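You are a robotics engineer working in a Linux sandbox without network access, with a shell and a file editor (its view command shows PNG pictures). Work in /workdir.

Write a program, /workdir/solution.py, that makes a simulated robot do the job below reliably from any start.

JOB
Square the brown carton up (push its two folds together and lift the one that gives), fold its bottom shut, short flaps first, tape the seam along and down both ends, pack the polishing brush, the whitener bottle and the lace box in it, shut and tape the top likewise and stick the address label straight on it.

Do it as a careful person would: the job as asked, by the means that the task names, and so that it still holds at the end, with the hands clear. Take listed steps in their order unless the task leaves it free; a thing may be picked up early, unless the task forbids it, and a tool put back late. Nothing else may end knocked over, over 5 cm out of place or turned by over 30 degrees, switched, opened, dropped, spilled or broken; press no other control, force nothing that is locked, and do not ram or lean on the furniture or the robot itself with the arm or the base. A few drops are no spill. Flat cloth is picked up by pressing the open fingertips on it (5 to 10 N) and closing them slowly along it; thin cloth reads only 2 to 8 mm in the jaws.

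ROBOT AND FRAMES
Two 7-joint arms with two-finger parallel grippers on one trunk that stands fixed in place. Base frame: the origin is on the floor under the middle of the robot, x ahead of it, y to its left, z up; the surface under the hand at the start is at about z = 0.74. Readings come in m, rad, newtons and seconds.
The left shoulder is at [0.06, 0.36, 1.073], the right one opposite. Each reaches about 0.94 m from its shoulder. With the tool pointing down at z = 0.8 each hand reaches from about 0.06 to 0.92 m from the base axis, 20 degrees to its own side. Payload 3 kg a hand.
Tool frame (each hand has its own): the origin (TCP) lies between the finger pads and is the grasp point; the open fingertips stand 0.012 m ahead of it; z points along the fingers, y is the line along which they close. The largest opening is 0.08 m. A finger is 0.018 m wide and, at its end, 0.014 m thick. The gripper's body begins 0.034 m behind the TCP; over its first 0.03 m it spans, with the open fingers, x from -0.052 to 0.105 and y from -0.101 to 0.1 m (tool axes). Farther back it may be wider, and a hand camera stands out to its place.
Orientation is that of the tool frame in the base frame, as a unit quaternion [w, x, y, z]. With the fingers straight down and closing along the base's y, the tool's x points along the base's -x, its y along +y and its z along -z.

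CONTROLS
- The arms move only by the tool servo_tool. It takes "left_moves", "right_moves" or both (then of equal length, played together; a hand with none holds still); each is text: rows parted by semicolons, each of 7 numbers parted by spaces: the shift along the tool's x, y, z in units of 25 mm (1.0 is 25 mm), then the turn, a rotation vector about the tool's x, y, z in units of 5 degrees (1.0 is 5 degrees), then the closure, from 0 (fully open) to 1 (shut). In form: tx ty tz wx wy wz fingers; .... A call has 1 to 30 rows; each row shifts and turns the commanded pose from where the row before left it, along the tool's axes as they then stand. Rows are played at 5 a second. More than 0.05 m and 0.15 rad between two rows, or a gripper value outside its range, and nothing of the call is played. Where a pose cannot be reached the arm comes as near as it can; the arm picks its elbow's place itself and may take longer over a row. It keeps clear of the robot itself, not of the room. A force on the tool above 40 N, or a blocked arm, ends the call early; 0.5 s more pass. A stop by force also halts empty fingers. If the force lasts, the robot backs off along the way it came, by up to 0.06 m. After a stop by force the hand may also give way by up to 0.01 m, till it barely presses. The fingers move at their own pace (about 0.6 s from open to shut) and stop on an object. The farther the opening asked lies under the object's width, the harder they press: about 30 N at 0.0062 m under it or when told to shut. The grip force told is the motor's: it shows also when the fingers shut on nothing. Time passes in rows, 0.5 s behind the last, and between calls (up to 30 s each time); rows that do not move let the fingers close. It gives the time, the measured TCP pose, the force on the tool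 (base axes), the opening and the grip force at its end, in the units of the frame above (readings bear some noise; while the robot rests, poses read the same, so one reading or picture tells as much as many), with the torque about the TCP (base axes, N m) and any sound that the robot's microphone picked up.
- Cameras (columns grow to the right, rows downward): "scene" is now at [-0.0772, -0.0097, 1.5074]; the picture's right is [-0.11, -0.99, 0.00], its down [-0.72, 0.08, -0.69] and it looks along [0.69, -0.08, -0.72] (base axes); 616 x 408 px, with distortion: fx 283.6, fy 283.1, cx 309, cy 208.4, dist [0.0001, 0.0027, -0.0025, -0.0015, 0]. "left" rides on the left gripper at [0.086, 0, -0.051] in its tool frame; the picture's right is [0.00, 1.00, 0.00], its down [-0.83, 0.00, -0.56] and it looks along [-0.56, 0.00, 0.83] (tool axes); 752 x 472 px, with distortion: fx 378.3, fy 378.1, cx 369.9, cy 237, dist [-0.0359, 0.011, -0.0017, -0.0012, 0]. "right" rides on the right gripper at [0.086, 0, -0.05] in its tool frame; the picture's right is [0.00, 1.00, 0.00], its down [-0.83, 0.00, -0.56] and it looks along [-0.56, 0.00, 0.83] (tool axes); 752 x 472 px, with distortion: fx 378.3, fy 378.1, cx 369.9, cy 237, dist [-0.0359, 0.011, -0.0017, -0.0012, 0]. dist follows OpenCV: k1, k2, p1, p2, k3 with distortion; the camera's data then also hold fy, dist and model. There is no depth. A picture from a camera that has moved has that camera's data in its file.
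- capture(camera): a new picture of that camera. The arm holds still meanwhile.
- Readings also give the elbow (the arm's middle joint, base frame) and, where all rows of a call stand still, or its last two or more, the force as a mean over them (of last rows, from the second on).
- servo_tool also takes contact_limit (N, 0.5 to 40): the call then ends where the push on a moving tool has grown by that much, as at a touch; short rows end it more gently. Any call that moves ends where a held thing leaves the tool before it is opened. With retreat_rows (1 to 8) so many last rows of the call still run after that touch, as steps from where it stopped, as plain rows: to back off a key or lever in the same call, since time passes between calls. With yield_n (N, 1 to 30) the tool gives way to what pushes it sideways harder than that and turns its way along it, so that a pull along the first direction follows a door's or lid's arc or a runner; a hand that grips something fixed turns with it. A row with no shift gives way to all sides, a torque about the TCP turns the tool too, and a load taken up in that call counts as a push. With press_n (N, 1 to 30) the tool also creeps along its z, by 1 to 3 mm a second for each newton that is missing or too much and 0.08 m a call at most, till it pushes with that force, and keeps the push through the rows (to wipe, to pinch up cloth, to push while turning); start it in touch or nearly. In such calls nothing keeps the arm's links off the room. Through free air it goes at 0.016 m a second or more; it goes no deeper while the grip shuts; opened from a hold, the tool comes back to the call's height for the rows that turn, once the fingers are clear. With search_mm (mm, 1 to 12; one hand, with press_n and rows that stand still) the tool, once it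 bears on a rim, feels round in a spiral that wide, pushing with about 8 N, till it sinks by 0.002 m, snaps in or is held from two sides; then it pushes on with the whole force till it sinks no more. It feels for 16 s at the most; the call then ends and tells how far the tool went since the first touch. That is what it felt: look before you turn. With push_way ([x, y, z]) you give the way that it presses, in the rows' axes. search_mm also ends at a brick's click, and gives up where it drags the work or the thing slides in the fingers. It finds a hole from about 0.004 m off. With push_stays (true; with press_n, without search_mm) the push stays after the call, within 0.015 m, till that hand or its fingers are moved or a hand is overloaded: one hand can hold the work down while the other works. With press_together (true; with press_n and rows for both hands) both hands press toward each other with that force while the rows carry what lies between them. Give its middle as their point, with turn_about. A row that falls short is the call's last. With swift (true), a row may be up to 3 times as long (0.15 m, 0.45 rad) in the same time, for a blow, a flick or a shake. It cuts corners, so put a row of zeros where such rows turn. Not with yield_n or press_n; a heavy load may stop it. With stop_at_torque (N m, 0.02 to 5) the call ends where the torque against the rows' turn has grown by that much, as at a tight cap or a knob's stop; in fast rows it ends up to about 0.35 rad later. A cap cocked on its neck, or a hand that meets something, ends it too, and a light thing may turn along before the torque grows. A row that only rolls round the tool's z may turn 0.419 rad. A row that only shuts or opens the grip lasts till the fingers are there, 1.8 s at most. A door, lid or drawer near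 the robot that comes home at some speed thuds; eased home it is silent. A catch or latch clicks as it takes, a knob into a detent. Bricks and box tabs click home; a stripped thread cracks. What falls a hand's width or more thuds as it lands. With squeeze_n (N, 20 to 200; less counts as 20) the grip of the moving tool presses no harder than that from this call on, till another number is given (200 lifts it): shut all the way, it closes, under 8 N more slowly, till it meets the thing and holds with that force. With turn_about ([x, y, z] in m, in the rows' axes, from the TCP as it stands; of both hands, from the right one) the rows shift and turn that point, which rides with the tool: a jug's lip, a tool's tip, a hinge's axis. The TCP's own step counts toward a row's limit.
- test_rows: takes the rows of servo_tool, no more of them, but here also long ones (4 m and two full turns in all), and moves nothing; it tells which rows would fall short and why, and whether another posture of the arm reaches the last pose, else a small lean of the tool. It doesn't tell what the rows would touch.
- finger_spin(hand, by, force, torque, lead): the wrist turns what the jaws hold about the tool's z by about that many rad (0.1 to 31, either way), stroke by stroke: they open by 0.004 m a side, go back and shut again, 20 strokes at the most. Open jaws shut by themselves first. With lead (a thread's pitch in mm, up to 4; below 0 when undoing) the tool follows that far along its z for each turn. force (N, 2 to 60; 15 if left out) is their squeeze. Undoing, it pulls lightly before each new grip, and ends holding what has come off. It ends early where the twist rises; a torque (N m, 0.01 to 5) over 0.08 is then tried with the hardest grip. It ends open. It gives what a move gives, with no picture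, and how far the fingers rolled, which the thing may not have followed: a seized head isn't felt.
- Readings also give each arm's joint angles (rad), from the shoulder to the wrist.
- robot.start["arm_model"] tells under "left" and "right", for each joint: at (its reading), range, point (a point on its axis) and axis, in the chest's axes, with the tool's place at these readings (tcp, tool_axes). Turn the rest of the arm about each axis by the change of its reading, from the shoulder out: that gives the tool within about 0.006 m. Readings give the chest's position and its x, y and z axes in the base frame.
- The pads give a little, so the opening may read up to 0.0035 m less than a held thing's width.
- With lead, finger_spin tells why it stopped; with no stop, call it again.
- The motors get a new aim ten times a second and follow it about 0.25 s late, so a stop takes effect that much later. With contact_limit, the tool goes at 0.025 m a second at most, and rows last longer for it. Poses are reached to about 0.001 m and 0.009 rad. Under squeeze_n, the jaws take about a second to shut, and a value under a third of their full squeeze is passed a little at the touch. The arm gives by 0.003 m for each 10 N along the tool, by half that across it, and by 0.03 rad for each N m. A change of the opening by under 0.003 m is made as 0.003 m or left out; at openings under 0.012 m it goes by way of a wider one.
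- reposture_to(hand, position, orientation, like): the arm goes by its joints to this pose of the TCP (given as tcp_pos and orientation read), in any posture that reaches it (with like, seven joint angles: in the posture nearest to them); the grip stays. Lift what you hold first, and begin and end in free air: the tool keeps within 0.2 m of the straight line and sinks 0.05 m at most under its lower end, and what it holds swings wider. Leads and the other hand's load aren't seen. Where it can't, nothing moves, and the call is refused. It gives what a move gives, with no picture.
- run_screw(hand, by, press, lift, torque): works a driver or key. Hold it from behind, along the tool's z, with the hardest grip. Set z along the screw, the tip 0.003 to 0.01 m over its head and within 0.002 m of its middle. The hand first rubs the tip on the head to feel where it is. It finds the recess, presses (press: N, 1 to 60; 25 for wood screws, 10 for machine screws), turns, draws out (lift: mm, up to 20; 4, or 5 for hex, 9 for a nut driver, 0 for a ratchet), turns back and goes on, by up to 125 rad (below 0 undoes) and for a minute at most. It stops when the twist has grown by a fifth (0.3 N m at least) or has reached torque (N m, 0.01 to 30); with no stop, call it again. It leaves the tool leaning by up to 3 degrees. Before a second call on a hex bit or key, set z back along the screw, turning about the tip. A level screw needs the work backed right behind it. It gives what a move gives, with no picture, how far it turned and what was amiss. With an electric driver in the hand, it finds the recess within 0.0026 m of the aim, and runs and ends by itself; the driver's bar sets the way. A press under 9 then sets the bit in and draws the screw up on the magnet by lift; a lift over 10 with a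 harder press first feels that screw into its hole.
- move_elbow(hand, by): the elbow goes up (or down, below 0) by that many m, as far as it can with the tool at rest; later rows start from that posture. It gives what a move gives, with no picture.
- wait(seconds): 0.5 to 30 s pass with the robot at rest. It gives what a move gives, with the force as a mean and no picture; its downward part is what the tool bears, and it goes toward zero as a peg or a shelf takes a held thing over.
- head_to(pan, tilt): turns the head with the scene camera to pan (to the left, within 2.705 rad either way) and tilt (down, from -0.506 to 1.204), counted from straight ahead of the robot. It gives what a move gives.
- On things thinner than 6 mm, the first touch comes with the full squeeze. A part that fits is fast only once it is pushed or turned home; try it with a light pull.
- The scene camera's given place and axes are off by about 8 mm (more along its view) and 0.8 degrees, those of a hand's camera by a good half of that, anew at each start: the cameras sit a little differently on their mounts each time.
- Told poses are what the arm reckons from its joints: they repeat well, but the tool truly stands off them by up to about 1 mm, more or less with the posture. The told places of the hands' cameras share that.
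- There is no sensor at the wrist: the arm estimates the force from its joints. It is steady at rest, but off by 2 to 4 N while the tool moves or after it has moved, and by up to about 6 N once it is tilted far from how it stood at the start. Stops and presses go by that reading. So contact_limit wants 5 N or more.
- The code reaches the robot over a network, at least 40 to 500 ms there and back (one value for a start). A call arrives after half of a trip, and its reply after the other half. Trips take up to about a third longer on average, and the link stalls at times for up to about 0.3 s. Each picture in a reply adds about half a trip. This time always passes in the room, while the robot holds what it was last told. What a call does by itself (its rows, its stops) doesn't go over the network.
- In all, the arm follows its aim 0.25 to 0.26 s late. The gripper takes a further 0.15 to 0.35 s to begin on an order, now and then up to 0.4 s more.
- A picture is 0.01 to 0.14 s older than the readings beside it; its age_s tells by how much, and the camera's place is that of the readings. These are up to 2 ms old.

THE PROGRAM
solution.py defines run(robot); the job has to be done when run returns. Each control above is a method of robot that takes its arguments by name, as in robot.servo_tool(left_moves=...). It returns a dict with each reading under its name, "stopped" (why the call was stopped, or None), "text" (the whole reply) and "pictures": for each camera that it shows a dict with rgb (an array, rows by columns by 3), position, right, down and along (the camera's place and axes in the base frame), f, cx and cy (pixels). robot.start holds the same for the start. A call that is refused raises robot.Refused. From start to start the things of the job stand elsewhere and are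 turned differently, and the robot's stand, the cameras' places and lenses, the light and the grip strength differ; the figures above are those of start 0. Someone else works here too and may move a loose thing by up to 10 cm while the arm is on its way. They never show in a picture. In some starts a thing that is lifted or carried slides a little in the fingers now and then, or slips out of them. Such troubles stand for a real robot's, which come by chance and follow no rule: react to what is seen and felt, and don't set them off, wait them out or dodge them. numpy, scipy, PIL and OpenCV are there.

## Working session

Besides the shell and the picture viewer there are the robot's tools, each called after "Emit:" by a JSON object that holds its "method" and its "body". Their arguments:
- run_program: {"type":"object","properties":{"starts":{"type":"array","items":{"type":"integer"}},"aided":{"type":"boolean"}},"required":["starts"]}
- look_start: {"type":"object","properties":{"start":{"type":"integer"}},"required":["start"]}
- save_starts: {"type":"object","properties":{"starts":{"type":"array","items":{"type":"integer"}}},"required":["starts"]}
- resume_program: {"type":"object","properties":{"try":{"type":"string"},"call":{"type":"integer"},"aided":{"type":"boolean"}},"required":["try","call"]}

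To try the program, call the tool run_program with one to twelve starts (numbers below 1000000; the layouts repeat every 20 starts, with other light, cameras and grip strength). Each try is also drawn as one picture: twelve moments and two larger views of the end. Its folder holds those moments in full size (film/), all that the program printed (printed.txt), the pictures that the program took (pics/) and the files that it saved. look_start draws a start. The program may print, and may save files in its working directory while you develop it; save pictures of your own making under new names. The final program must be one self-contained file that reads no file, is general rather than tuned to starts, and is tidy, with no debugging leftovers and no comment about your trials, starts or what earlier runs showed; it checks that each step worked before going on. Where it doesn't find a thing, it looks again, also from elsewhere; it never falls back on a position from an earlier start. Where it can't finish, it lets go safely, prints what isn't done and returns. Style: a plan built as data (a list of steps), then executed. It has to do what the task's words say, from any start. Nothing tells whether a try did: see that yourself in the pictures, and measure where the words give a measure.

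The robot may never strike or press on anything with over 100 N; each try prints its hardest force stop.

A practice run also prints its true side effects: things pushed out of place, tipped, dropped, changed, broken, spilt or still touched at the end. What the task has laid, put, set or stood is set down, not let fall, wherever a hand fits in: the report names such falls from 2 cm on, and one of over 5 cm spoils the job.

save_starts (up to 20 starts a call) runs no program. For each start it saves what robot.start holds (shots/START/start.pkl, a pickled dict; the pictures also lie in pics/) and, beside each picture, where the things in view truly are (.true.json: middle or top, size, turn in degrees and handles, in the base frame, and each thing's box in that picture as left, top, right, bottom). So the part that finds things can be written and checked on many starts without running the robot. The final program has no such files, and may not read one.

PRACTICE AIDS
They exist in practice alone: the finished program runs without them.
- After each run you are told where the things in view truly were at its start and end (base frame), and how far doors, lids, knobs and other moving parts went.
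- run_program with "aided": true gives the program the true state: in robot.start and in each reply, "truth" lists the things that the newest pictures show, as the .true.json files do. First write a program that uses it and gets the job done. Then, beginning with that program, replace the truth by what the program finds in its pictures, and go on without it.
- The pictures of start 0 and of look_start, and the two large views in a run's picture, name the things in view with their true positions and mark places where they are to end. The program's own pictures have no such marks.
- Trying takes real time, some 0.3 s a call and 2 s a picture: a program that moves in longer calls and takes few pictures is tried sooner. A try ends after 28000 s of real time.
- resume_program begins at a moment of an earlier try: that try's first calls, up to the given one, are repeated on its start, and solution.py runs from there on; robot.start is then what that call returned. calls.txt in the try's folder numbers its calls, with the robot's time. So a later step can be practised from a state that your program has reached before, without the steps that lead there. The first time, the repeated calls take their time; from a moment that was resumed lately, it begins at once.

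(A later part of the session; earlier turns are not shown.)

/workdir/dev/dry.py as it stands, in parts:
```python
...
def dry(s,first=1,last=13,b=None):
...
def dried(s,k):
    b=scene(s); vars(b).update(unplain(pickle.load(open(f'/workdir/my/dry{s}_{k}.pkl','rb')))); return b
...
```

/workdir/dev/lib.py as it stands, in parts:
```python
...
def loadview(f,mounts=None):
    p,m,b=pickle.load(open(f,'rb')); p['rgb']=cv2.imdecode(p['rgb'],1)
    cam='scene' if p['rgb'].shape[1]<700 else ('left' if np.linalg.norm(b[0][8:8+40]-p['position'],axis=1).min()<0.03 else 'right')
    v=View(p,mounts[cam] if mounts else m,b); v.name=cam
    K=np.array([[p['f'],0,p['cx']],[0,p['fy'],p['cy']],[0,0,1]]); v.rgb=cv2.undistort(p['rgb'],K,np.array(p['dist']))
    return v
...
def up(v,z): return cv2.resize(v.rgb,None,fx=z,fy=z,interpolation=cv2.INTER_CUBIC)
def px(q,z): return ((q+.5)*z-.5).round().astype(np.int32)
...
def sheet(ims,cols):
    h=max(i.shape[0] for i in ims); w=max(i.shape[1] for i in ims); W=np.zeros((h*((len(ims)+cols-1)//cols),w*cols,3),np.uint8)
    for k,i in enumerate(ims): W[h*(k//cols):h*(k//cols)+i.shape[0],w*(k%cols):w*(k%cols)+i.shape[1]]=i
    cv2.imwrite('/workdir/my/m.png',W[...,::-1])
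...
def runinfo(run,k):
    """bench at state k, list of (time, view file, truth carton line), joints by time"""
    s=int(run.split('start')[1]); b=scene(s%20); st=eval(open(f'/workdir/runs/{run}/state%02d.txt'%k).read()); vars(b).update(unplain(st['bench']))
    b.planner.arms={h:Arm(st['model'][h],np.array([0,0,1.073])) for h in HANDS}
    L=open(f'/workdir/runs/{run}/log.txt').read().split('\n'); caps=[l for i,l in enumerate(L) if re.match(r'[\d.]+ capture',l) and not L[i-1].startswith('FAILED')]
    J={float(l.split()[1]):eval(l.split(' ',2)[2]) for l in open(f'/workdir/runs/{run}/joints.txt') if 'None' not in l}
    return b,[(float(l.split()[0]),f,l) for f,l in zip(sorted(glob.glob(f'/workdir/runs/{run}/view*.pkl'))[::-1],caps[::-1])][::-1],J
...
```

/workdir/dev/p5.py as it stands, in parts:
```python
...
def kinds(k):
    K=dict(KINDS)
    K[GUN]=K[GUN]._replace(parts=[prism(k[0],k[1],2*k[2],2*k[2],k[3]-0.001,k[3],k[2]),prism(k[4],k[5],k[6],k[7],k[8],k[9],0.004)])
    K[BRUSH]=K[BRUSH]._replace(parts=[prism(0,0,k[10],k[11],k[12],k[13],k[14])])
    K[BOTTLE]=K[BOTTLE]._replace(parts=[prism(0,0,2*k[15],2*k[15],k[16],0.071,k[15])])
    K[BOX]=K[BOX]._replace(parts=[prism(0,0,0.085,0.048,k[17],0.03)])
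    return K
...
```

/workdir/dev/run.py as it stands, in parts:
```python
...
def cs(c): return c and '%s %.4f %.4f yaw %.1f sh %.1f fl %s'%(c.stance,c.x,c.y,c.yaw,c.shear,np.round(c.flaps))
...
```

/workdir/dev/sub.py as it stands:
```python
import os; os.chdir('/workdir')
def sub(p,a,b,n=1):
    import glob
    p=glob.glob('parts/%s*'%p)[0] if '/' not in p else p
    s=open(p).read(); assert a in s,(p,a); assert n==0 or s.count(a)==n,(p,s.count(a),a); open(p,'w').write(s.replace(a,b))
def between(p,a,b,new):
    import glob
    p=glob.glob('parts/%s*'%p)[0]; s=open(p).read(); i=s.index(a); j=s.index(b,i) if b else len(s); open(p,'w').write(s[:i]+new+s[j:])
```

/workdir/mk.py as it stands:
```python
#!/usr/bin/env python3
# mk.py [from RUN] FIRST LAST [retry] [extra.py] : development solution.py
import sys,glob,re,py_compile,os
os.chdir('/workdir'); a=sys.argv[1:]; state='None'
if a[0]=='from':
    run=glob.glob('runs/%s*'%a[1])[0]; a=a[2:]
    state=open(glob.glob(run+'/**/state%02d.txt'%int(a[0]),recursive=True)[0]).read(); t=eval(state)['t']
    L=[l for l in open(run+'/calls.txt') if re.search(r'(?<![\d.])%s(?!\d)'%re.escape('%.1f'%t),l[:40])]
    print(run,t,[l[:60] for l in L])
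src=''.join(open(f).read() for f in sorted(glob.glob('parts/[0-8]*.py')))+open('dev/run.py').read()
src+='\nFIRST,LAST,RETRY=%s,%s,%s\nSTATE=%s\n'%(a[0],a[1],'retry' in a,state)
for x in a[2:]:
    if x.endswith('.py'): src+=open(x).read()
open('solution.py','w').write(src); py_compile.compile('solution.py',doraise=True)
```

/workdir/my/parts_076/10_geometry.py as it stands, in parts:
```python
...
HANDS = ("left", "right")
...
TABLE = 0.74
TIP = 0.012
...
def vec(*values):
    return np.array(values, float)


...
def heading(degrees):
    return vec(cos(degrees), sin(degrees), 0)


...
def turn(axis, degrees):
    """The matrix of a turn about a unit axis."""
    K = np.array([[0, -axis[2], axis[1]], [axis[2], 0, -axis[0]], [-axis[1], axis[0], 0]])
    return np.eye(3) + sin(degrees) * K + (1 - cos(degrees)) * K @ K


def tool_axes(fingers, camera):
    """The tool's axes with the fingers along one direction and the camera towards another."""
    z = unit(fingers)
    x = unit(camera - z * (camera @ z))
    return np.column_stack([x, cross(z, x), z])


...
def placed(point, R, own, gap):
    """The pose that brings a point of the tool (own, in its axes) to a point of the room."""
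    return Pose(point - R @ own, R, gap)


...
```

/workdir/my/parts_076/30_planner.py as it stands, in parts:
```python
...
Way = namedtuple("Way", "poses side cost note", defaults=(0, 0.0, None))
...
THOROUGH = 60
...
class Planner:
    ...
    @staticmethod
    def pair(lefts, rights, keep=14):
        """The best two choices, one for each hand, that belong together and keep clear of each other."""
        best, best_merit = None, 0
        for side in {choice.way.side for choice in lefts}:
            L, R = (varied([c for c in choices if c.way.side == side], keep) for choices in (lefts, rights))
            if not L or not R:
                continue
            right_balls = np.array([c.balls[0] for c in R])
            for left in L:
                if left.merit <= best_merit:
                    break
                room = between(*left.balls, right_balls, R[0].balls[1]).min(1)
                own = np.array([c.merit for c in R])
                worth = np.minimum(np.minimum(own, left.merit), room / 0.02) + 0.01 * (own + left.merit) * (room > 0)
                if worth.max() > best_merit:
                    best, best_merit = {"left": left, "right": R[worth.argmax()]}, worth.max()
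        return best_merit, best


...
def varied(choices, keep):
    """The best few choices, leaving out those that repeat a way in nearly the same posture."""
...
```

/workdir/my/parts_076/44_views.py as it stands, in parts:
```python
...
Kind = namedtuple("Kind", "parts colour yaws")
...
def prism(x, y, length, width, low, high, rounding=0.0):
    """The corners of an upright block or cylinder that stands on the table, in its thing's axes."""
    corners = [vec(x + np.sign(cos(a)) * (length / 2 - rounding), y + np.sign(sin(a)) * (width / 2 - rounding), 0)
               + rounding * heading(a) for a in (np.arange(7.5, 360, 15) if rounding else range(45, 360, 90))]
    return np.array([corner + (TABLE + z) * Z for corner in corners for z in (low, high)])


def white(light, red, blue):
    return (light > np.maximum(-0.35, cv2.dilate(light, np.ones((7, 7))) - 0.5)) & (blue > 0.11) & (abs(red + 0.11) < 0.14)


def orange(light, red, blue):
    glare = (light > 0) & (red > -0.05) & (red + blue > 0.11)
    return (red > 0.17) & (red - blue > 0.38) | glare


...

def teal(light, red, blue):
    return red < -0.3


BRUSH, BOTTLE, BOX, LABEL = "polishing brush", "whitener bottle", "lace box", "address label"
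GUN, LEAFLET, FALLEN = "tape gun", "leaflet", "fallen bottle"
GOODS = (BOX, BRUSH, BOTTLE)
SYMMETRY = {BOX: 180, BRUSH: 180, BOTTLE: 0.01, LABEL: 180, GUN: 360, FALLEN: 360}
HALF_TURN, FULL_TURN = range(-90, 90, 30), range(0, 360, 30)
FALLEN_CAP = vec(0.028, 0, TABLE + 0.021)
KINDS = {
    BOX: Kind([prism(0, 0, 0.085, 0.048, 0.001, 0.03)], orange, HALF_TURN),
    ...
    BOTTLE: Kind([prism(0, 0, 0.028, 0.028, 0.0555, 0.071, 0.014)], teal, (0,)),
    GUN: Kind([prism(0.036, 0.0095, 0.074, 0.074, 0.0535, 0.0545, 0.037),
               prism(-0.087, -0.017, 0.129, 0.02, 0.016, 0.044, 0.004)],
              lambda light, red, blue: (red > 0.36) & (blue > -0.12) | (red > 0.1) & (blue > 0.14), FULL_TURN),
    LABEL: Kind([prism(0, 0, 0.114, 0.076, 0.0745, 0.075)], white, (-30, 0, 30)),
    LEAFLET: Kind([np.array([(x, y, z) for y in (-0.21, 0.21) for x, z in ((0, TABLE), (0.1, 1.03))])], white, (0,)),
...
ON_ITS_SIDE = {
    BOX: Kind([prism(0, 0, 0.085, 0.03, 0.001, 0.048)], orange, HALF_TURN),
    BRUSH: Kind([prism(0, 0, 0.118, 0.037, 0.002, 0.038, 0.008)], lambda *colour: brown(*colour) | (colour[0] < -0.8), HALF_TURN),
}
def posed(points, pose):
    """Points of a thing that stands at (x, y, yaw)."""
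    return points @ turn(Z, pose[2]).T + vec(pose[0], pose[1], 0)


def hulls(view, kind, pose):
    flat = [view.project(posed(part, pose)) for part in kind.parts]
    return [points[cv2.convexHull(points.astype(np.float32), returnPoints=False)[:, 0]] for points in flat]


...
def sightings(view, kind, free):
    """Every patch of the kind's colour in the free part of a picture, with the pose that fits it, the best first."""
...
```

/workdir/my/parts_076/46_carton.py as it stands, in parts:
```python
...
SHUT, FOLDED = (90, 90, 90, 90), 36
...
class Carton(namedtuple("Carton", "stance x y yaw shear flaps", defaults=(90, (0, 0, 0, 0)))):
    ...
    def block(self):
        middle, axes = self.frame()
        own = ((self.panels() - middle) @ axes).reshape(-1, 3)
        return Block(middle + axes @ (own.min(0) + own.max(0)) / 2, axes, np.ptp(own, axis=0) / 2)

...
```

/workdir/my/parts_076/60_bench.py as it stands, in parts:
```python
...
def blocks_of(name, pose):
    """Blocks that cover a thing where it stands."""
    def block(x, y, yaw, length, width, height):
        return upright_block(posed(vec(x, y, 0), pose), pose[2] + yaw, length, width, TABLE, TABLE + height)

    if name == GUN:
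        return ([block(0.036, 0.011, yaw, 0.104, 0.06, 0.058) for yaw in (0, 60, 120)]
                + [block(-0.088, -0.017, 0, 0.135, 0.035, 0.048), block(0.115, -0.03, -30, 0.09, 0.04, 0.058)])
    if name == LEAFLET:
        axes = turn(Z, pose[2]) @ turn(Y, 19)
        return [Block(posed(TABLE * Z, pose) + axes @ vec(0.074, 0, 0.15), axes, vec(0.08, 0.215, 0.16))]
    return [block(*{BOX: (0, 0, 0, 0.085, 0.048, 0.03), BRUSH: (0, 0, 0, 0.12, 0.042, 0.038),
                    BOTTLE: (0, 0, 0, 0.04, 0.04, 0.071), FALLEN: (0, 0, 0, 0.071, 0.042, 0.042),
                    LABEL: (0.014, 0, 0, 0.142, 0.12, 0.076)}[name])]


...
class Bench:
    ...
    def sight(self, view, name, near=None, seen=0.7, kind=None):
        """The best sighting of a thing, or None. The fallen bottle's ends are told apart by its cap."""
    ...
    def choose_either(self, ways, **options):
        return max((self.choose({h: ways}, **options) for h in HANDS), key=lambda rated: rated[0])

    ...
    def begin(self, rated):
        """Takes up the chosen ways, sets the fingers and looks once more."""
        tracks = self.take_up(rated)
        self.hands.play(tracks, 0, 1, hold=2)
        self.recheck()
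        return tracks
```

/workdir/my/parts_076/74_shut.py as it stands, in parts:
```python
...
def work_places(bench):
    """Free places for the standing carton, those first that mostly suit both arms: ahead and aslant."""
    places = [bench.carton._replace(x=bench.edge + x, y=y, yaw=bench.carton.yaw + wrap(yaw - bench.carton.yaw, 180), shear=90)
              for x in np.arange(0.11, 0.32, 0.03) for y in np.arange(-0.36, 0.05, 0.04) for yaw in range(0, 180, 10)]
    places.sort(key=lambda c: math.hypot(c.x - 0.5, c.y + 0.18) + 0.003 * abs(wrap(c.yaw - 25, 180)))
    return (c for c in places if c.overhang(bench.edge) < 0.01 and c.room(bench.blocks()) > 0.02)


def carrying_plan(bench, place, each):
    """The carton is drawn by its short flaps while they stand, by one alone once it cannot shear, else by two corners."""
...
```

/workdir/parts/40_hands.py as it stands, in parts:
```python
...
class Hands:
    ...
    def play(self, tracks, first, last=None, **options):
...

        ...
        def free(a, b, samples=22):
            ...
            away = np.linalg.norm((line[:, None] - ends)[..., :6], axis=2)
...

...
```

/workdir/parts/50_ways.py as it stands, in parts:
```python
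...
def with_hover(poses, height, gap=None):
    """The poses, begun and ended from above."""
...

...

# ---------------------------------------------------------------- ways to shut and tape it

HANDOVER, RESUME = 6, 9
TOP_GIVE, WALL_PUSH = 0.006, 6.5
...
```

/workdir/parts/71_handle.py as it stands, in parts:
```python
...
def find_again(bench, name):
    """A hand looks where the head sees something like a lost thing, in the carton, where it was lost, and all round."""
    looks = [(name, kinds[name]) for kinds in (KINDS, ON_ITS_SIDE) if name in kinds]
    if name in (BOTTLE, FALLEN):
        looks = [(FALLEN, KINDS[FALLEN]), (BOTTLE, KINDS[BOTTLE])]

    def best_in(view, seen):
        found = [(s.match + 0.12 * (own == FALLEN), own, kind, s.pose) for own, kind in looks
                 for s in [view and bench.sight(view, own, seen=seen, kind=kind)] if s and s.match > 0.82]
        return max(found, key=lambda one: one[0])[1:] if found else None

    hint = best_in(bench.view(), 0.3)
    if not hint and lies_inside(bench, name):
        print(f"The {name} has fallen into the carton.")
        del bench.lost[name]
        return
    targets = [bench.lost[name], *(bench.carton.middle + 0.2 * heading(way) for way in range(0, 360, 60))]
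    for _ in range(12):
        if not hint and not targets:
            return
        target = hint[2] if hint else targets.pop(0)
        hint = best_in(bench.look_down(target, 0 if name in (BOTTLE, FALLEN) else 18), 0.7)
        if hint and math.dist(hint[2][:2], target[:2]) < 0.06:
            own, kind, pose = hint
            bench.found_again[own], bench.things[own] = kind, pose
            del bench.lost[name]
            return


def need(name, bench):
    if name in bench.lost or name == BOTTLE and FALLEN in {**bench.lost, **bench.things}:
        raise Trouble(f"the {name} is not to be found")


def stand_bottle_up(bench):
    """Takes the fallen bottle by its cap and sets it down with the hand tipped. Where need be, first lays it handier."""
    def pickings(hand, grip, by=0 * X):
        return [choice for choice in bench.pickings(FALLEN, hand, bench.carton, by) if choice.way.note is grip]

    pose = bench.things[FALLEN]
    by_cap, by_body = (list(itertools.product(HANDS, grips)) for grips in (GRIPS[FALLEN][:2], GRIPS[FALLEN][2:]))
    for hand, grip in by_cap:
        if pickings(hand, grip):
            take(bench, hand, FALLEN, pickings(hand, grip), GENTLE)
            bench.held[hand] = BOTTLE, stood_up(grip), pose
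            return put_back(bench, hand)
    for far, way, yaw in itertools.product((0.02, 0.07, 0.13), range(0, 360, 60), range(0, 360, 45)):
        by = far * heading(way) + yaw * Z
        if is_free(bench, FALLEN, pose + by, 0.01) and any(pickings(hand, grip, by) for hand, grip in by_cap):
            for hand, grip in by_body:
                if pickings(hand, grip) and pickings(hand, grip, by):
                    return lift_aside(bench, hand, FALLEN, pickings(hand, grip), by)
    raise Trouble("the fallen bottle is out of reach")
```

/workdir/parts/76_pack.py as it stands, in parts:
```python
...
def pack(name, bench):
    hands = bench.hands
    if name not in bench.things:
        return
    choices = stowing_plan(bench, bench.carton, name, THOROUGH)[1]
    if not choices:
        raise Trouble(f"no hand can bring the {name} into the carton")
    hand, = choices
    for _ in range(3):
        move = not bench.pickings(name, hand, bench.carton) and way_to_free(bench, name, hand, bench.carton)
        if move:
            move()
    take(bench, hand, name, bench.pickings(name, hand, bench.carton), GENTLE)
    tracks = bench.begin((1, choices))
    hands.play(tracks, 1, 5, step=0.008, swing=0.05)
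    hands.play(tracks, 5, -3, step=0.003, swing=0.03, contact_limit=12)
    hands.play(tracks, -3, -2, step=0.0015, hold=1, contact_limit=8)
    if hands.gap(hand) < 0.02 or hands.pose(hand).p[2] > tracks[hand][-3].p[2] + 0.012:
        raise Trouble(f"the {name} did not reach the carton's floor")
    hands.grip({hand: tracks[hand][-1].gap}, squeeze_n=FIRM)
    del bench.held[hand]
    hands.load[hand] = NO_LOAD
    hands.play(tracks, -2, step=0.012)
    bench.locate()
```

View /workdir/my/m.png

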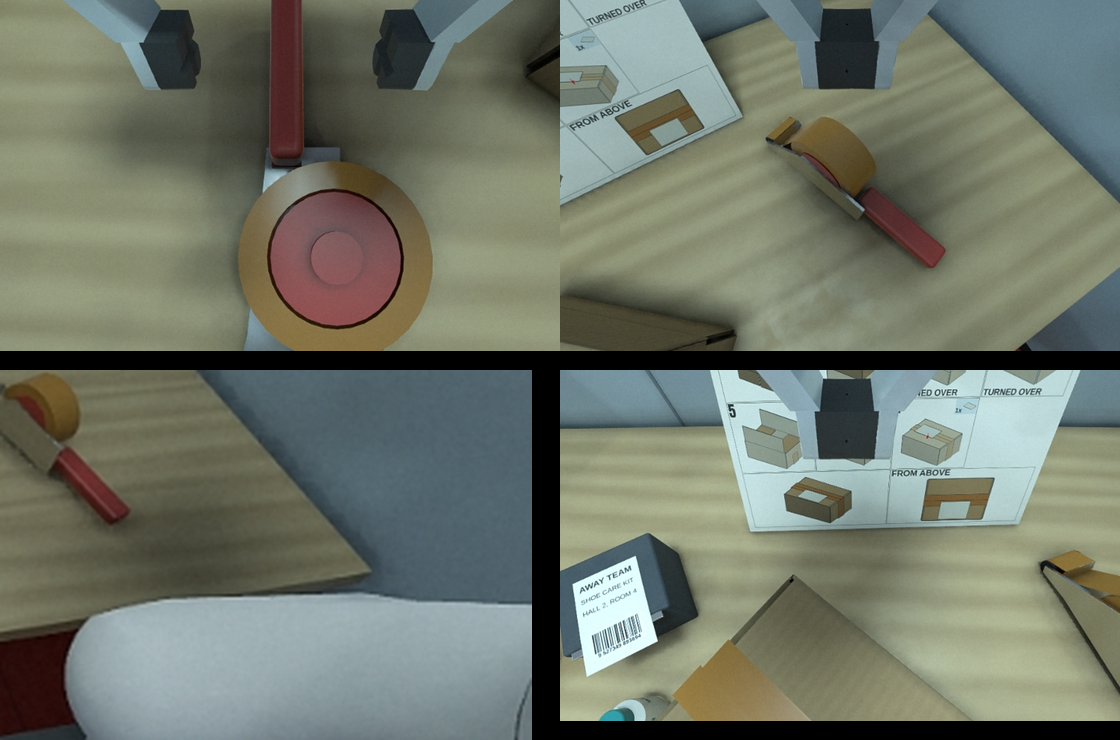

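```bash
cd /workdir && cat my/bg.txt
```

```text
8 OK 89s |1 @(0.43 -0.28 -49) 27s @(0.43 -0.28 -49) 0.7 |2 @(0.49 -0.24 50) 24s 0.9 |3 0.7 |4 @(0.49 -0.24 40) 1.1 |5 0.9 |6 slid 1.0 |7 1.0 |8 1.1 |9 0.9 |10 1.3 |11 1.2 |12 None
19 OK 120s |1 @(0.64 -0.31 76) @(0.61 -0.24 -89) 1.0 |2 26s 1.0 |3 @(0.61 -0.36 0) 0.5 |4 1.2 |5 @(0.61 -0.20 60) 44s 1.0 |6 1.0 |7 1.0 |8 1.2 |9 @(0.64 -0.32 0) 0.6 |10 1.1 |11 1.2 |12 None
9 OK 77s |1 @(0.42 -0.24 -28) @(0.42 -0.19 -28) 0.6 |2 @(0.42 -0.24 40) 38s 0.5 |3 0.9 |4 @(0.50 -0.16 10) 1.0 |5 @(0.45 -0.20 50) 1.0 |6 1.0 |7 1.0 |8 1.2 |9 1.0 |10 @(0.50 -0.20 20) 1.1 |11 1.3 |12 None
18 OK 60s |1 @(0.44 -0.19 -80) 19s @(0.44 -0.19 -80) 1.0 |2 @(0.47 -0.12 50) 15s 0.8 |3 1.0 |4 @(0.47 -0.16 20) 1.2 |5 @(0.44 -0.28 40) 0.4 |6 1.0 |7 1.0 |8 0.8 |9 0.7 |10 1.3 |11 1.2 |12 None
0 OK 59s |1 @(0.55 -0.32 85) @(0.50 -0.26 85) 1.0 |2 @(0.54 -0.20 40) 25s 1.2 |3 @(0.54 -0.20 30) 1.0 |4 1.1 |5 1.0 |6 0.6 |7 1.0 |8 0.5 |9 1.1 |10 1.3 |11 1.3 |12 None
1 OK 85s |1 @(0.48 -0.15 -90) 0.6 |2 @(0.52 -0.16 40) 1.1 |3 0.8 |4 1.2 |5 @(0.52 -0.12 40) 60s 0.9 |6 slid 1.0 |7 1.0 |8 0.8 |9 0.7 |10 1.3 |11 1.3 |12 None
2 OK 44s |1 @(0.49 -0.28 70) @(0.49 -0.27 70) 0.9 |2 @(0.52 -0.16 40) 1.1 |3 1.0 |4 @(0.49 -0.16 20) 1.2 |5 @(0.47 -0.24 40) slid 1.0 |6 1.0 |7 1.0 |8 1.2 |9 0.8 |10 1.3 |11 1.3 |12 None
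4 OK 39s |1 @(0.43 -0.15 90) 0.7 |2 @(0.52 -0.20 40) 1.0 |3 0.9 |4 @(0.50 -0.16 20) 1.2 |5 @(0.45 -0.20 40) 0.8 |6 1.0 |7 1.0 |8 1.2 |9 1.0 |10 1.3 |11 1.3 |12 None
5 OK 68s |1 @(0.43 -0.33 -58) 19s @(0.47 -0.30 -58) 0.6 |2 @(0.52 -0.24 40) 16s 0.9 |3 0.8 |4 @(0.49 -0.28 30) 1.1 |5 @(0.44 -0.28 30) slid 1.0 |6 slid 1.0 |7 1.0 |8 1.1 |9 0.9 |10 1.2 |11 1.2 |12 None
6 OK 64s |1 @(0.56 -0.30 80) @(0.52 -0.24 80) 0.9 |2 @(0.51 -0.16 30) 19s 0.8 |3 0.7 |4 1.2 |5 @(0.51 -0.20 30) 20s 1.0 |6 slid 1.0 |7 1.0 |8 0.8 |9 1.0 |10 1.3 |11 1.3 |12 None
3 FAIL 194s |1 @(0.41 -0.36 -36) @(0.43 -0.31 -36) 1.0 |2 ['the arms cannot reach there', 'the arms cannot reach there', 'the arms cannot reach there'] 0.0
7 OK 47s |1 @(0.44 -0.17 -76) @(0.44 -0.16 -76) 1.1 |2 @(0.52 -0.20 40) 0.9 |3 0.9 |4 1.1 |5 1.0 |6 1.0 |7 1.0 |8 1.0 |9 1.0 |10 1.3 |11 1.3 |12 None
11 OK 45s |1 @(0.60 -0.27 81) 0.9 |2 @(0.54 -0.16 30) 1.0 |3 0.7 |4 @(0.54 -0.16 40) 1.1 |5 @(0.54 -0.16 30) 15s 1.0 |6 slid 1.0 |7 1.0 |8 0.7 |9 1.0 |10 0.4 |11 1.3 |12 None
10 OK 86s |1 @(0.41 -0.23 -36) @(0.44 -0.19 -36) 1.0 |2 @(0.42 -0.20 60) 40s 0.4 |3 0.8 |4 @(0.49 -0.24 20) 1.1 |5 @(0.49 -0.20 40) slid 1.0 |6 slid 1.0 |7 1.0 |8 1.2 |9 1.0 |10 1.3 |11 1.3 |12 None
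12 OK 66s |1 @(0.42 -0.25 85) 21s @(0.42 -0.24 85) 0.9 |2 @(0.49 -0.24 50) 1.0 |3 0.6 |4 @(0.47 -0.16 20) 1.0 |5 @(0.42 -0.16 50) slid 0.8 |6 1.0 |7 1.0 |8 0.9 |9 0.8 |10 1.3 |11 1.3 |12 None
13 OK 63s |1 @(0.42 -0.29 81) 22s @(0.39 -0.28 -84) 0.5 |2 @(0.52 -0.20 40) 1.1 |3 1.0 |4 @(0.52 -0.20 20) 1.1 |5 @(0.49 -0.20 40) 0.7 |6 1.0 |7 1.0 |8 1.0 |9 1.0 |10 1.3 |11 1.3 |12 None
14 OK 57s |1 @(0.55 -0.35 81) @(0.50 -0.28 81) 1.1 |2 @(0.51 -0.20 30) 15s 0.6 |3 0.8 |4 1.1 |5 1.0 |6 slid 1.0 |7 1.0 |8 0.8 |9 1.1 |10 1.3 |11 1.3 |12 None
15 OK 81s |1 @(0.44 -0.21 -45) @(0.48 -0.17 -45) 0.7 |2 @(0.47 -0.20 50) 32s 0.7 |3 0.6 |4 0.7 |5 1.0 |6 1.0 |7 1.0 |8 1.2 |9 1.1 |10 1.3 |11 1.3 |12 None
16 OK 70s |1 @(0.44 -0.21 -46) 16s @(0.48 -0.24 -46) 0.6 |2 @(0.47 -0.20 50) 22s 0.8 |3 1.1 |4 @(0.50 -0.16 20) 1.2 |5 @(0.47 -0.28 30) 0.8 |6 1.0 |7 1.0 |8 1.1 |9 0.9 |10 1.3 |11 1.2 |12 None
17 OK 42s |1 @(0.48 -0.15 -90) 0.7 |2 @(0.52 -0.16 40) 1.1 |3 0.8 |4 1.2 |5 @(0.49 -0.16 40) 0.6 |6 0.8 |7 1.0 |8 0.8 |9 1.1 |10 1.3 |11 1.3 |12 None
```

```bash
cd /workdir && cat > dev/f52.py <<'E'
import sys; sys.argv=sys.argv[:1]
exec(open('/workdir/dev/dry.py').read())
b=dried(3,2); print(cs(b.carton))
n=0
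for place in itertools.islice(work_places(b),120):
    r=[carrying_plan(b,place,e)[0] for e in (4,4,60)]
    if max(r)>0:
        print(cs(place),np.round(r,2)); n+=1
        if n>10: break
E
python3 dev/f52.py
```

```text
bottom up 0.4345 -0.3142 yaw -35.8 sh 90.0 fl [0 0 0 0]
bottom up 0.4160 -0.2000 yaw 20.0 sh 90.0 fl [0 0 0 0] [0.   0.   0.23]
bottom up 0.4910 -0.2400 yaw 10.0 sh 90.0 fl [0 0 0 0] [0.  0.  0.3]
bottom up 0.4410 -0.2400 yaw 40.0 sh 90.0 fl [0 0 0 0] [0.2 0.  0. ]
bottom up 0.4910 -0.2400 yaw 0.0 sh 90.0 fl [0 0 0 0] [0.   0.   1.15]
bottom up 0.5160 -0.2400 yaw 0.0 sh 90.0 fl [0 0 0 0] [0.   0.   1.15]
bottom up 0.4660 -0.2400 yaw 0.0 sh 90.0 fl [0 0 0 0] [0.   0.   1.23]
bottom up 0.4660 -0.2400 yaw 50.0 sh 90.0 fl [0 0 0 0] [0.4  0.42 0.  ]
bottom up 0.4160 -0.2400 yaw 10.0 sh 90.0 fl [0 0 0 0] [0.   0.   0.62]
bottom up 0.4410 -0.2400 yaw 0.0 sh 90.0 fl [0 0 0 0] [0.   0.   1.23]
bottom up 0.4410 -0.2400 yaw 50.0 sh 90.0 fl [0 0 0 0] [0.45 0.31 0.  ]
bottom up 0.3910 -0.2800 yaw 30.0 sh 90.0 fl [0 0 0 0] [0.   0.07 0.  ]
```

```bash
cd /workdir && python3 - <<'E'
exec(open('/workdir/dev/sub.py').read())
sub('30','''    def pair(lefts, rights, keep=14):
        """The best two choices, one for each hand, that belong together and keep clear of each other."""
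        best, best_merit = None, 0
        for side in {choice.way.side for choice in lefts}:
            L, R = (varied([c for c in choices if c.way.side == side], keep) for choices in (lefts, rights))
            if not L or not R:
                continue
''','''    def pair(lefts, rights):
        """The best two choices, one for each hand, that belong together and keep clear of each other."""
        best, best_merit = None, 0
        for keep, side in itertools.product((14, 70), {choice.way.side for choice in lefts}):
            L, R = (varied([c for c in choices if c.way.side == side], keep) for choices in (lefts, rights))
            if not L or not R or keep > 14 and (best_merit > 0.5 or max(len(L), len(R)) <= 14):
                continue
''')
# the gun on its edge
sub('44','''GUN, LEAFLET, FALLEN = "tape gun", "leaflet", "fallen bottle"
GOODS = (BOX, BRUSH, BOTTLE)
SYMMETRY = {BOX: 180, BRUSH: 180, BOTTLE: 0.01, LABEL: 180, GUN: 360, FALLEN: 360}
''','''GUN, LEAFLET, FALLEN, ON_EDGE = "tape gun", "leaflet", "fallen bottle", "tape gun on its edge"
GOODS = (BOX, BRUSH, BOTTLE)
UPSET = {BOTTLE: FALLEN, GUN: ON_EDGE}
SYMMETRY = {BOX: 180, BRUSH: 180, BOTTLE: 0.01, LABEL: 180, GUN: 360, FALLEN: 360}
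''')
sub('44','''def white(light''','''def on_edge(points):
    """Points of the tape gun when it rests on its roller and its handle's end."""
    return (points - vec(-0.152, -0.028, TABLE + 0.03)) @ (turn(Y, -6.5) @ turn(X, 90)).T + vec(-0.152, 0, TABLE)


def white(light''')
sub('44','''def teal(light''','''def crimson(light, red, blue):
    return (red > 0.36) & (blue > -0.12) | (red > 0.1) & (blue > 0.14)


def teal(light''')
sub('44','''    GUN: Kind([prism(0.036, 0.0095, 0.074, 0.074, 0.0535, 0.0545, 0.037),
               prism(-0.087, -0.017, 0.129, 0.02, 0.016, 0.044, 0.004)],
              lambda light, red, blue: (red > 0.36) & (blue > -0.12) | (red > 0.1) & (blue > 0.14), FULL_TURN),
''','''    GUN: Kind([prism(0.036, 0.0095, 0.074, 0.074, 0.0535, 0.0545, 0.037), HANDLE], crimson, FULL_TURN),
    ON_EDGE: Kind([on_edge(prism(0.036, 0.011, 0.104, 0.104, 0.006, 0.054, 0.052)), on_edge(HANDLE)],
                  lambda *colour: crimson(*colour) | orange(*colour), FULL_TURN),
''')
sub('44','''KINDS = {''','''HANDLE = prism(-0.087, -0.017, 0.129, 0.02, 0.016, 0.044, 0.004)
KINDS = {''')
sub('60','''                    LABEL: (0.014, 0, 0, 0.142, 0.12, 0.076)}[name])]''','''                    LABEL: (0.014, 0, 0, 0.142, 0.12, 0.076), ON_EDGE: (0, 0, 0, 0.31, 0.062, 0.112)}[name])]''')
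E
cat > dev/f53.py <<'E'
exec(open('/workdir/dev/lib.py').read())
b,caps,J=runinfo('076_start75',3); b.things.pop(GUN); ims=[]
for t,f,l in caps:
    if t in (701.0,704.6,707.6) or 675<t<681 or 737<t<790:
        v=loadview(f,b.mounts); out=[]
        for n in (GUN,ON_EDGE):
            s=b.sight(v,n,seen=0.3)
            out.append(s and '%s m %.2f s %.2f'%(np.round(s.pose,3),s.match,s.seen))
            if s and n==ON_EDGE and len(ims)<4:
                im=up(v,1); [cv2.polylines(im,[px(h,1)],True,(0,255,0)) for h in hulls(v,KINDS[n],s.pose)]; cv2.polylines(im,[px(s.outline,1)],False,(0,0,255)); ims.append(im)
        if any(out): print(t,v.name,out)
sheet(ims,2)
E
python3 dev/f53.py
```

```text
680.5 right ['[ 0.584 -0.491  0.755] m 0.99 s 0.98', None]
704.6 right [None, '[ 0.569 -0.528 19.374] m 0.89 s 1.02']
737.2 right [None, '[ 0.57  -0.53  18.667] m 0.84 s 1.02']
762.0 left ['[  0.471  -0.533 148.089] m 0.81 s 0.77', None]
781.1 right [None, '[ 0.569 -0.528 19.481] m 0.89 s 1.03']
```

```bash
cd /workdir && python3 - <<'E'
exec(open('/workdir/dev/sub.py').read())
sub('50','''

# ---------------------------------------------------------------- ways to shut and tape it''','''

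def tipping_ways(pose):
    """The shut fingers push the top of the tape roll towards the gun's plate."""
    return [Way(with_hover([placed(posed(vec(0.03, y, TABLE + 0.09), pose), tool_axes(-Z, heading(pose[2] + yaw)), TIP * Z, 0.0)
                            for y in (-0.055, 0.035)], 0.09)) for yaw in FULL_TURN]


# ---------------------------------------------------------------- ways to shut and tape it''')
sub('71','''    looks = [(name, kinds[name]) for kinds in (KINDS, ON_ITS_SIDE) if name in kinds]
    if name in (BOTTLE, FALLEN):
        looks = [(FALLEN, KINDS[FALLEN]), (BOTTLE, KINDS[BOTTLE])]
''','''    stances = next((pair for pair in UPSET.items() if name in pair), [name])
    looks = [(own, kinds[own]) for own in stances for kinds in (KINDS, ON_ITS_SIDE) if own in kinds]
''')
sub('71','0 if name in (BOTTLE, FALLEN) else 18','18 * (name in ON_ITS_SIDE)')
sub('71','''    if name in bench.lost or name == BOTTLE and FALLEN in {**bench.lost, **bench.things}:''','''    if name in bench.lost or UPSET.get(name) in {**bench.lost, **bench.things}:''')
sub('71','''def stand_bottle_up(bench):''','''def lay_gun_flat(bench):
    hands, pose = bench.hands, bench.things[ON_EDGE]
    tracks = bench.begin(bench.choose_either(tipping_ways(pose), bulk=[bench.carton.block()], without=[ON_EDGE], each=THOROUGH))
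    bench.lost[GUN] = bench.things.pop(ON_EDGE)
    hands.play(tracks, 1, 2, step=0.015)
    hands.play(tracks, 2, 3, step=0.003)
    hands.play(tracks, 3)
    find_again(bench, GUN)


def stand_bottle_up(bench):''')
sub('80','''    for _ in range(3):
        if FALLEN in bench.things:
            stand_bottle_up(bench)
''','''    for name, set_right in 3 * [(FALLEN, stand_bottle_up), (ON_EDGE, lay_gun_flat)]:
        if name in bench.things:
            set_right(bench)
''')
E
grep -n "69[0-9]\.\|70[0-2]\." runs/076_start75/calls.txt | cut -c1-90; sed -n 357,366p runs/076_start75/log.txt | cut -c1-170; ls runs/076_start75/state*
```

```text
304:304 691.0 s servo_tool
305:305 691.1 s capture
306:306 693.1 s servo_tool
307:307 694.7 s wait
308:308 696.3 s reposture_to
309:309 698.7 s reposture_to
310:310 701.0 s reposture_to
311:311 701.2 s capture
312:312 702.0 s capture
691.0 capture {'camera': 'scene'} [0.422, -0.108, 0.876] -129.0/90 RBF=97 BBF=91 FBF=91 LBF=96
#= 3 tape_seam t=691 real 26 cpu 2 bottom up 0.4876 -0.1655 yaw -128.8 sh 90.0 fl [90. 90. 90. 90.] | [0.422, -0.108, 0.876] -129.0/90 RBF=97 BBF=91 FBF=91 LBF=96 
693.1 servo_tool {'left_moves': 6, 'right_moves': 6} l p[0.4002, 0.5199, 1.2205] F[0.2, -0.2, 1.6] g0.0/17 r p[0.5478, -0.5084, 0.8804] F[-0.6, -0.2, -3.4] g0.0/18 []
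694.7 wait {'seconds': 1} l p[0.4001, 0.52, 1.2205] F[0.0, -0.2, 1.6] g0.0/18 r p[0.5477, -0.5082, 0.8803] F[-0.7, -0.1, -3.5] g0.0/18 []
696.3 reposture_to {'hand': 'right'} l p[0.4005, 0.5198, 1.2203] F[0.2, -0.1, 2.0] g0.0/18 r p[0.4373, -0.6021, 0.9137] F[1.3, 1.2, -1.8] g0.0/18 []
698.7 reposture_to {'hand': 'right'} l p[0.4003, 0.52, 1.2203] F[0.8, -0.9, 2.1] g0.0/18 r p[0.5259, -0.4589, 1.1289] F[0.3, -0.8, -3.2] g0.0/18 []
701.0 reposture_to {'hand': 'right'} l p[0.4004, 0.5198, 1.2204] F[0.4, 0.4, 1.7] g0.0/17 r p[0.4002, -0.5192, 1.2202] F[0.5, 0.4, 0.0] g0.0/18 []
701.0 capture {'camera': 'scene'} [0.422, -0.108, 0.876] -129.0/90 RBF=97
701.0 capture {'camera': 'scene'} [0.422, -0.108, 0.876] -129.0/90 RBF=97
704.6 reposture_to {'hand': 'right'} l p[0.4004, 0.5199, 1.2203] F[-0.4, 0.9, 0.9] g0.0/17 r p[0.5037, -0.4817, 1.0757] F[-0.8, 0.1, -0.5] g0.0/18 []
runs/076_start75/state01.txt
runs/076_start75/state02.txt
runs/076_start75/state03.txt
```

```bash
cd /workdir && cat > dev/x41.py <<'E'
_restore=restore
def restore(robot,S):
    b=_restore(robot,S); b.carton=b.carton._replace(flaps=SHUT,shear=90); b.maybe=[b.carton]
    b.hands.aim={h:b.hands.pose(h) for h in HANDS}
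    b.homes[GUN]=b.things.pop(GUN); b.lost[GUN]=vec(0.548,-0.508,0.88)
    return b
E
./mk.py from 076_start75 3 4 retry dev/x41.py
```

```text
runs/076_start75 492.9 ['194 492.9 s reposture_to\n']
```

Emit:
{"method": "resume_program", "body": {"try": "076_start75", "call": 310, "aided": true}}

```text
start 75: the program ran to its end; ended at 1013 s after 183 calls; force stops 0; side effects: none; picture: runs/077_start75/film.png
truly, at the start (base frame, m): brown carton middle [0.444, -0.168, 0.742], turned -100.0 degrees; polishing brush middle [0.394, 0.13, 0.759], turned -47.0 degrees; brown carton inside top [0.4, -0.161, 0.828], turned -100.0 degrees; whitener bottle middle [0.494, 0.02, 0.775], turned -37.0 degrees; lace box middle [0.563, 0.262, 0.755], turned -49.0 degrees; address label middle [0.623, 0.101, 0.815], turned -61.0 degrees; brown carton back top flap middle [0.508, -0.351, 0.752], turned to 0.0 degrees (shut 90.0, open 0.0); red tape gun middle [0.581, -0.489, 0.769], turned 0.0 degrees; brown carton back wall middle [0.416, -0.336, 0.752], turned to 178.0 degrees (shut 90.0, open 0.0); brown carton front top flap middle [0.537, -0.184, 0.742], turned to 0.0 degrees (shut 90.0, open 0.0); brown carton left top flap middle [0.539, -0.149, 0.749], turned to 0.0 degrees (shut 90.0, open 0.0); label feeder middle [0.646, 0.114, 0.777], turned -61.0 degrees; brown carton left wall middle [0.45, -0.134, 0.749], turned to 2.0 degrees (shut 90.0, open 0.0); brown carton back bottom flap middle [0.323, -0.32, 0.752], turned to 0.0 degrees (shut 90.0, open 0.0); steel rod middle [0.505, 0.402, 0.762], turned 0.0 degrees; leaflet middle [0.862, -0.225, 0.873], turned -88.0 degrees
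truly, at the end (base frame, m): brown carton middle [0.422, -0.108, 0.876], turned -129.0 degrees; polishing brush middle [0.394, 0.13, 0.759], turned -47.0 degrees; brown carton inside top [0.489, -0.162, 0.921], turned -129.0 degrees; whitener bottle middle [0.51, 0.071, 0.775], turned -60.0 degrees; lace box middle [0.563, 0.262, 0.755], turned -49.0 degrees; address label middle [0.623, 0.101, 0.815], turned -61.0 degrees; brown carton back bottom flap middle [0.522, -0.192, 0.927], turned to 90.6 degrees (shut 90.0, open 0.0); brown carton right bottom flap middle [0.439, -0.225, 0.918], turned to 97.1 degrees (shut 90.0, open 0.0); brown carton back wall middle [0.555, -0.219, 0.876], turned to 90.9 degrees (shut 90.0, open 0.0); brown carton front bottom flap middle [0.455, -0.135, 0.927], turned to 90.6 degrees (shut 90.0, open 0.0); brown carton left bottom flap middle [0.538, -0.102, 0.919], turned to 96.0 degrees (shut 90.0, open 0.0); brown carton right wall middle [0.412, -0.258, 0.876], turned to 89.1 degrees (shut 90.0, open 0.0); brown carton left wall middle [0.565, -0.069, 0.876], turned to 89.1 degrees (shut 90.0, open 0.0); brown carton back top flap middle [0.555, -0.218, 0.783], turned to 1.1 degrees (shut 90.0, open 0.0); red tape gun middle [0.539, -0.47, 0.786], turned 42.0 degrees; brown carton right top flap middle [0.412, -0.258, 0.787], turned to 0.2 degrees (shut 90.0, open 0.0)
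truly, parts that move: brown carton back top flap turns from 90 (shut) to 0 (open) degrees: 0 at the start, -5.1 to 1.6 on the way, 1.1 at the end; brown carton back wall turns from 90 (shut) to 0 (open) degrees: 178 at the start, 45.8 to 178 on the way, 90.9 at the end; brown carton front top flap turns from 90 (shut) to 0 (open) degrees: 0 at the start, -0.4 to 2.7 on the way, 0.2 at the end; brown carton left top flap turns from 90 (shut) to 0 (open) degrees: 0 at the start, -2.1 to 0 on the way, -1.2 at the end; brown carton left wall turns from 90 (shut) to 0 (open) degrees: 2 at the start, 2 to 134.2 on the way, 89.1 at the end; brown carton back bottom flap turns from 90 (shut) to 0 (open) degrees: 0 at the start, -6.7 to 90.7 on the way, 90.6 at the end; brown carton left bottom flap turns from 90 (shut) to 0 (open) degrees: 0 at the start, -0.1 to 154.9 on the way, 96 at the end; brown carton front bottom flap turns from 90 (shut) to 0 (open) degrees: 0 at the start, 0 to 90.6 on the way, 90.6 at the end
FAILED 3 need t=701 Trouble('the tape gun is not to be found') ['need:1847']
Trouble while trying to tape the bottom: the tape gun is not to be found
FAILED 3 need t=732 Trouble('the tape gun is not to be found') ['need:1847']
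Trouble while trying to tape the bottom: the tape gun is not to be found
FAILED 3 need t=774 Trouble('the tape gun is not to be found') ['need:1847']
Trouble while trying to tape the bottom: the tape gun is not to be found
FAILED 3 need t=815 Trouble('the tape gun is not to be found') ['need:1847']
Trouble while trying to tape the bottom: the tape gun is not to be found
FAILED 3 need t=886 Trouble('the tape gun is not to be found') ['need:1847']
Trouble while trying to tape the bottom: the tape gun is not to be found
FAILED 3 need t=928 Trouble('the tape gun is not to be found') ['need:1847']
Trouble while trying to tape the bottom: the tape gun is not to be found
FAILED 3 need t=968 Trouble('the tape gun is not to be found') ['need:1847']
Trouble while trying to tape the bottom: the tape gun is not to be found
GAVE UP at 3 tape the bottom
```

```bash
cd /workdir && cat > dev/f53.py <<'E'
exec(open('/workdir/dev/lib.py').read())
b,caps,J=runinfo('076_start75',3); b.things.pop(GUN); ims=[]; b.carton=b.carton._replace(flaps=SHUT)
run='077_start75'; fs=sorted(glob.glob(f'/workdir/runs/{run}/view*.pkl'))
for f in fs[:40]:
    v=loadview(f,b.mounts); out=[]
    for n in (GUN,ON_EDGE):
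        for s in sightings(v,KINDS[n],b.free(v))[:1]:
            if s.match>0.6 and s.pose[1]<-0.35: out.append('%s %s m %.2f s %.2f'%(n[-4:],np.round(s.pose,3),s.match,s.seen))
            if n==ON_EDGE and len(ims)<4 and s.pose[1]<-0.35 and s.seen>0.5 and v.name!='scene':
                im=up(v,1); [cv2.polylines(im,[px(h,1)],True,(0,255,0)) for h in hulls(v,KINDS[n],s.pose)]; [cv2.circle(im,tuple(p),1,(0,0,255)) for p in px(s.outline,1)]; ims.append(im[:,100:660])
    if any(out): print(f[-7:-4],v.name,out)
sheet(ims,2)
E
python3 dev/f53.py
```

```text
001 scene ['edge [  0.63   -0.532 175.498] m 0.61 s 0.98']
002 scene ['edge [  0.631  -0.533 175.906] m 0.62 s 0.99']
003 right ['edge [ 0.591 -0.521 18.877] m 0.72 s 1.02']
004 right ['edge [   0.631   -0.548 -139.53 ] m 0.73 s 0.31']
010 scene ['edge [  0.631  -0.533 175.675] m 0.61 s 0.98']
011 scene ['edge [  0.631  -0.532 176.916] m 0.61 s 0.99']
012 right ['edge [ 0.591 -0.521 19.024] m 0.73 s 1.03']
013 right ['edge [   0.631   -0.547 -140.285] m 0.72 s 0.31']
017 right [' gun [ 0.566 -0.514 13.816] m 0.63 s 1.04', 'edge [ 0.57  -0.531 18.576] m 0.83 s 1.02']
020 scene ['edge [  0.631  -0.532 176.472] m 0.61 s 0.99']
021 scene ['edge [  0.631  -0.532 176.73 ] m 0.62 s 0.98']
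022 right ['edge [ 0.591 -0.521 19.039] m 0.72 s 1.03']
023 right ['edge [   0.631   -0.549 -139.515] m 0.72 s 0.31']
029 scene ['edge [  0.63   -0.531 177.224] m 0.61 s 0.98']
030 scene ['edge [  0.63   -0.531 176.596] m 0.62 s 0.97']
031 right ['edge [ 0.57  -0.528 19.115] m 0.84 s 1.02']
033 scene ['edge [ 0.537 -0.466 44.399] m 0.68 s 1.07']
034 right ['edge [ 0.547 -0.463 41.682] m 0.80 s 1.03']
036 left ['edge [   0.575   -0.504 -122.997] m 0.92 s 0.23']
039 right ['edge [ 0.543 -0.47  41.63 ] m 0.86 s 0.81']
040 right ['edge [ 0.576 -0.437 42.462] m 0.67 s 1.03']
```

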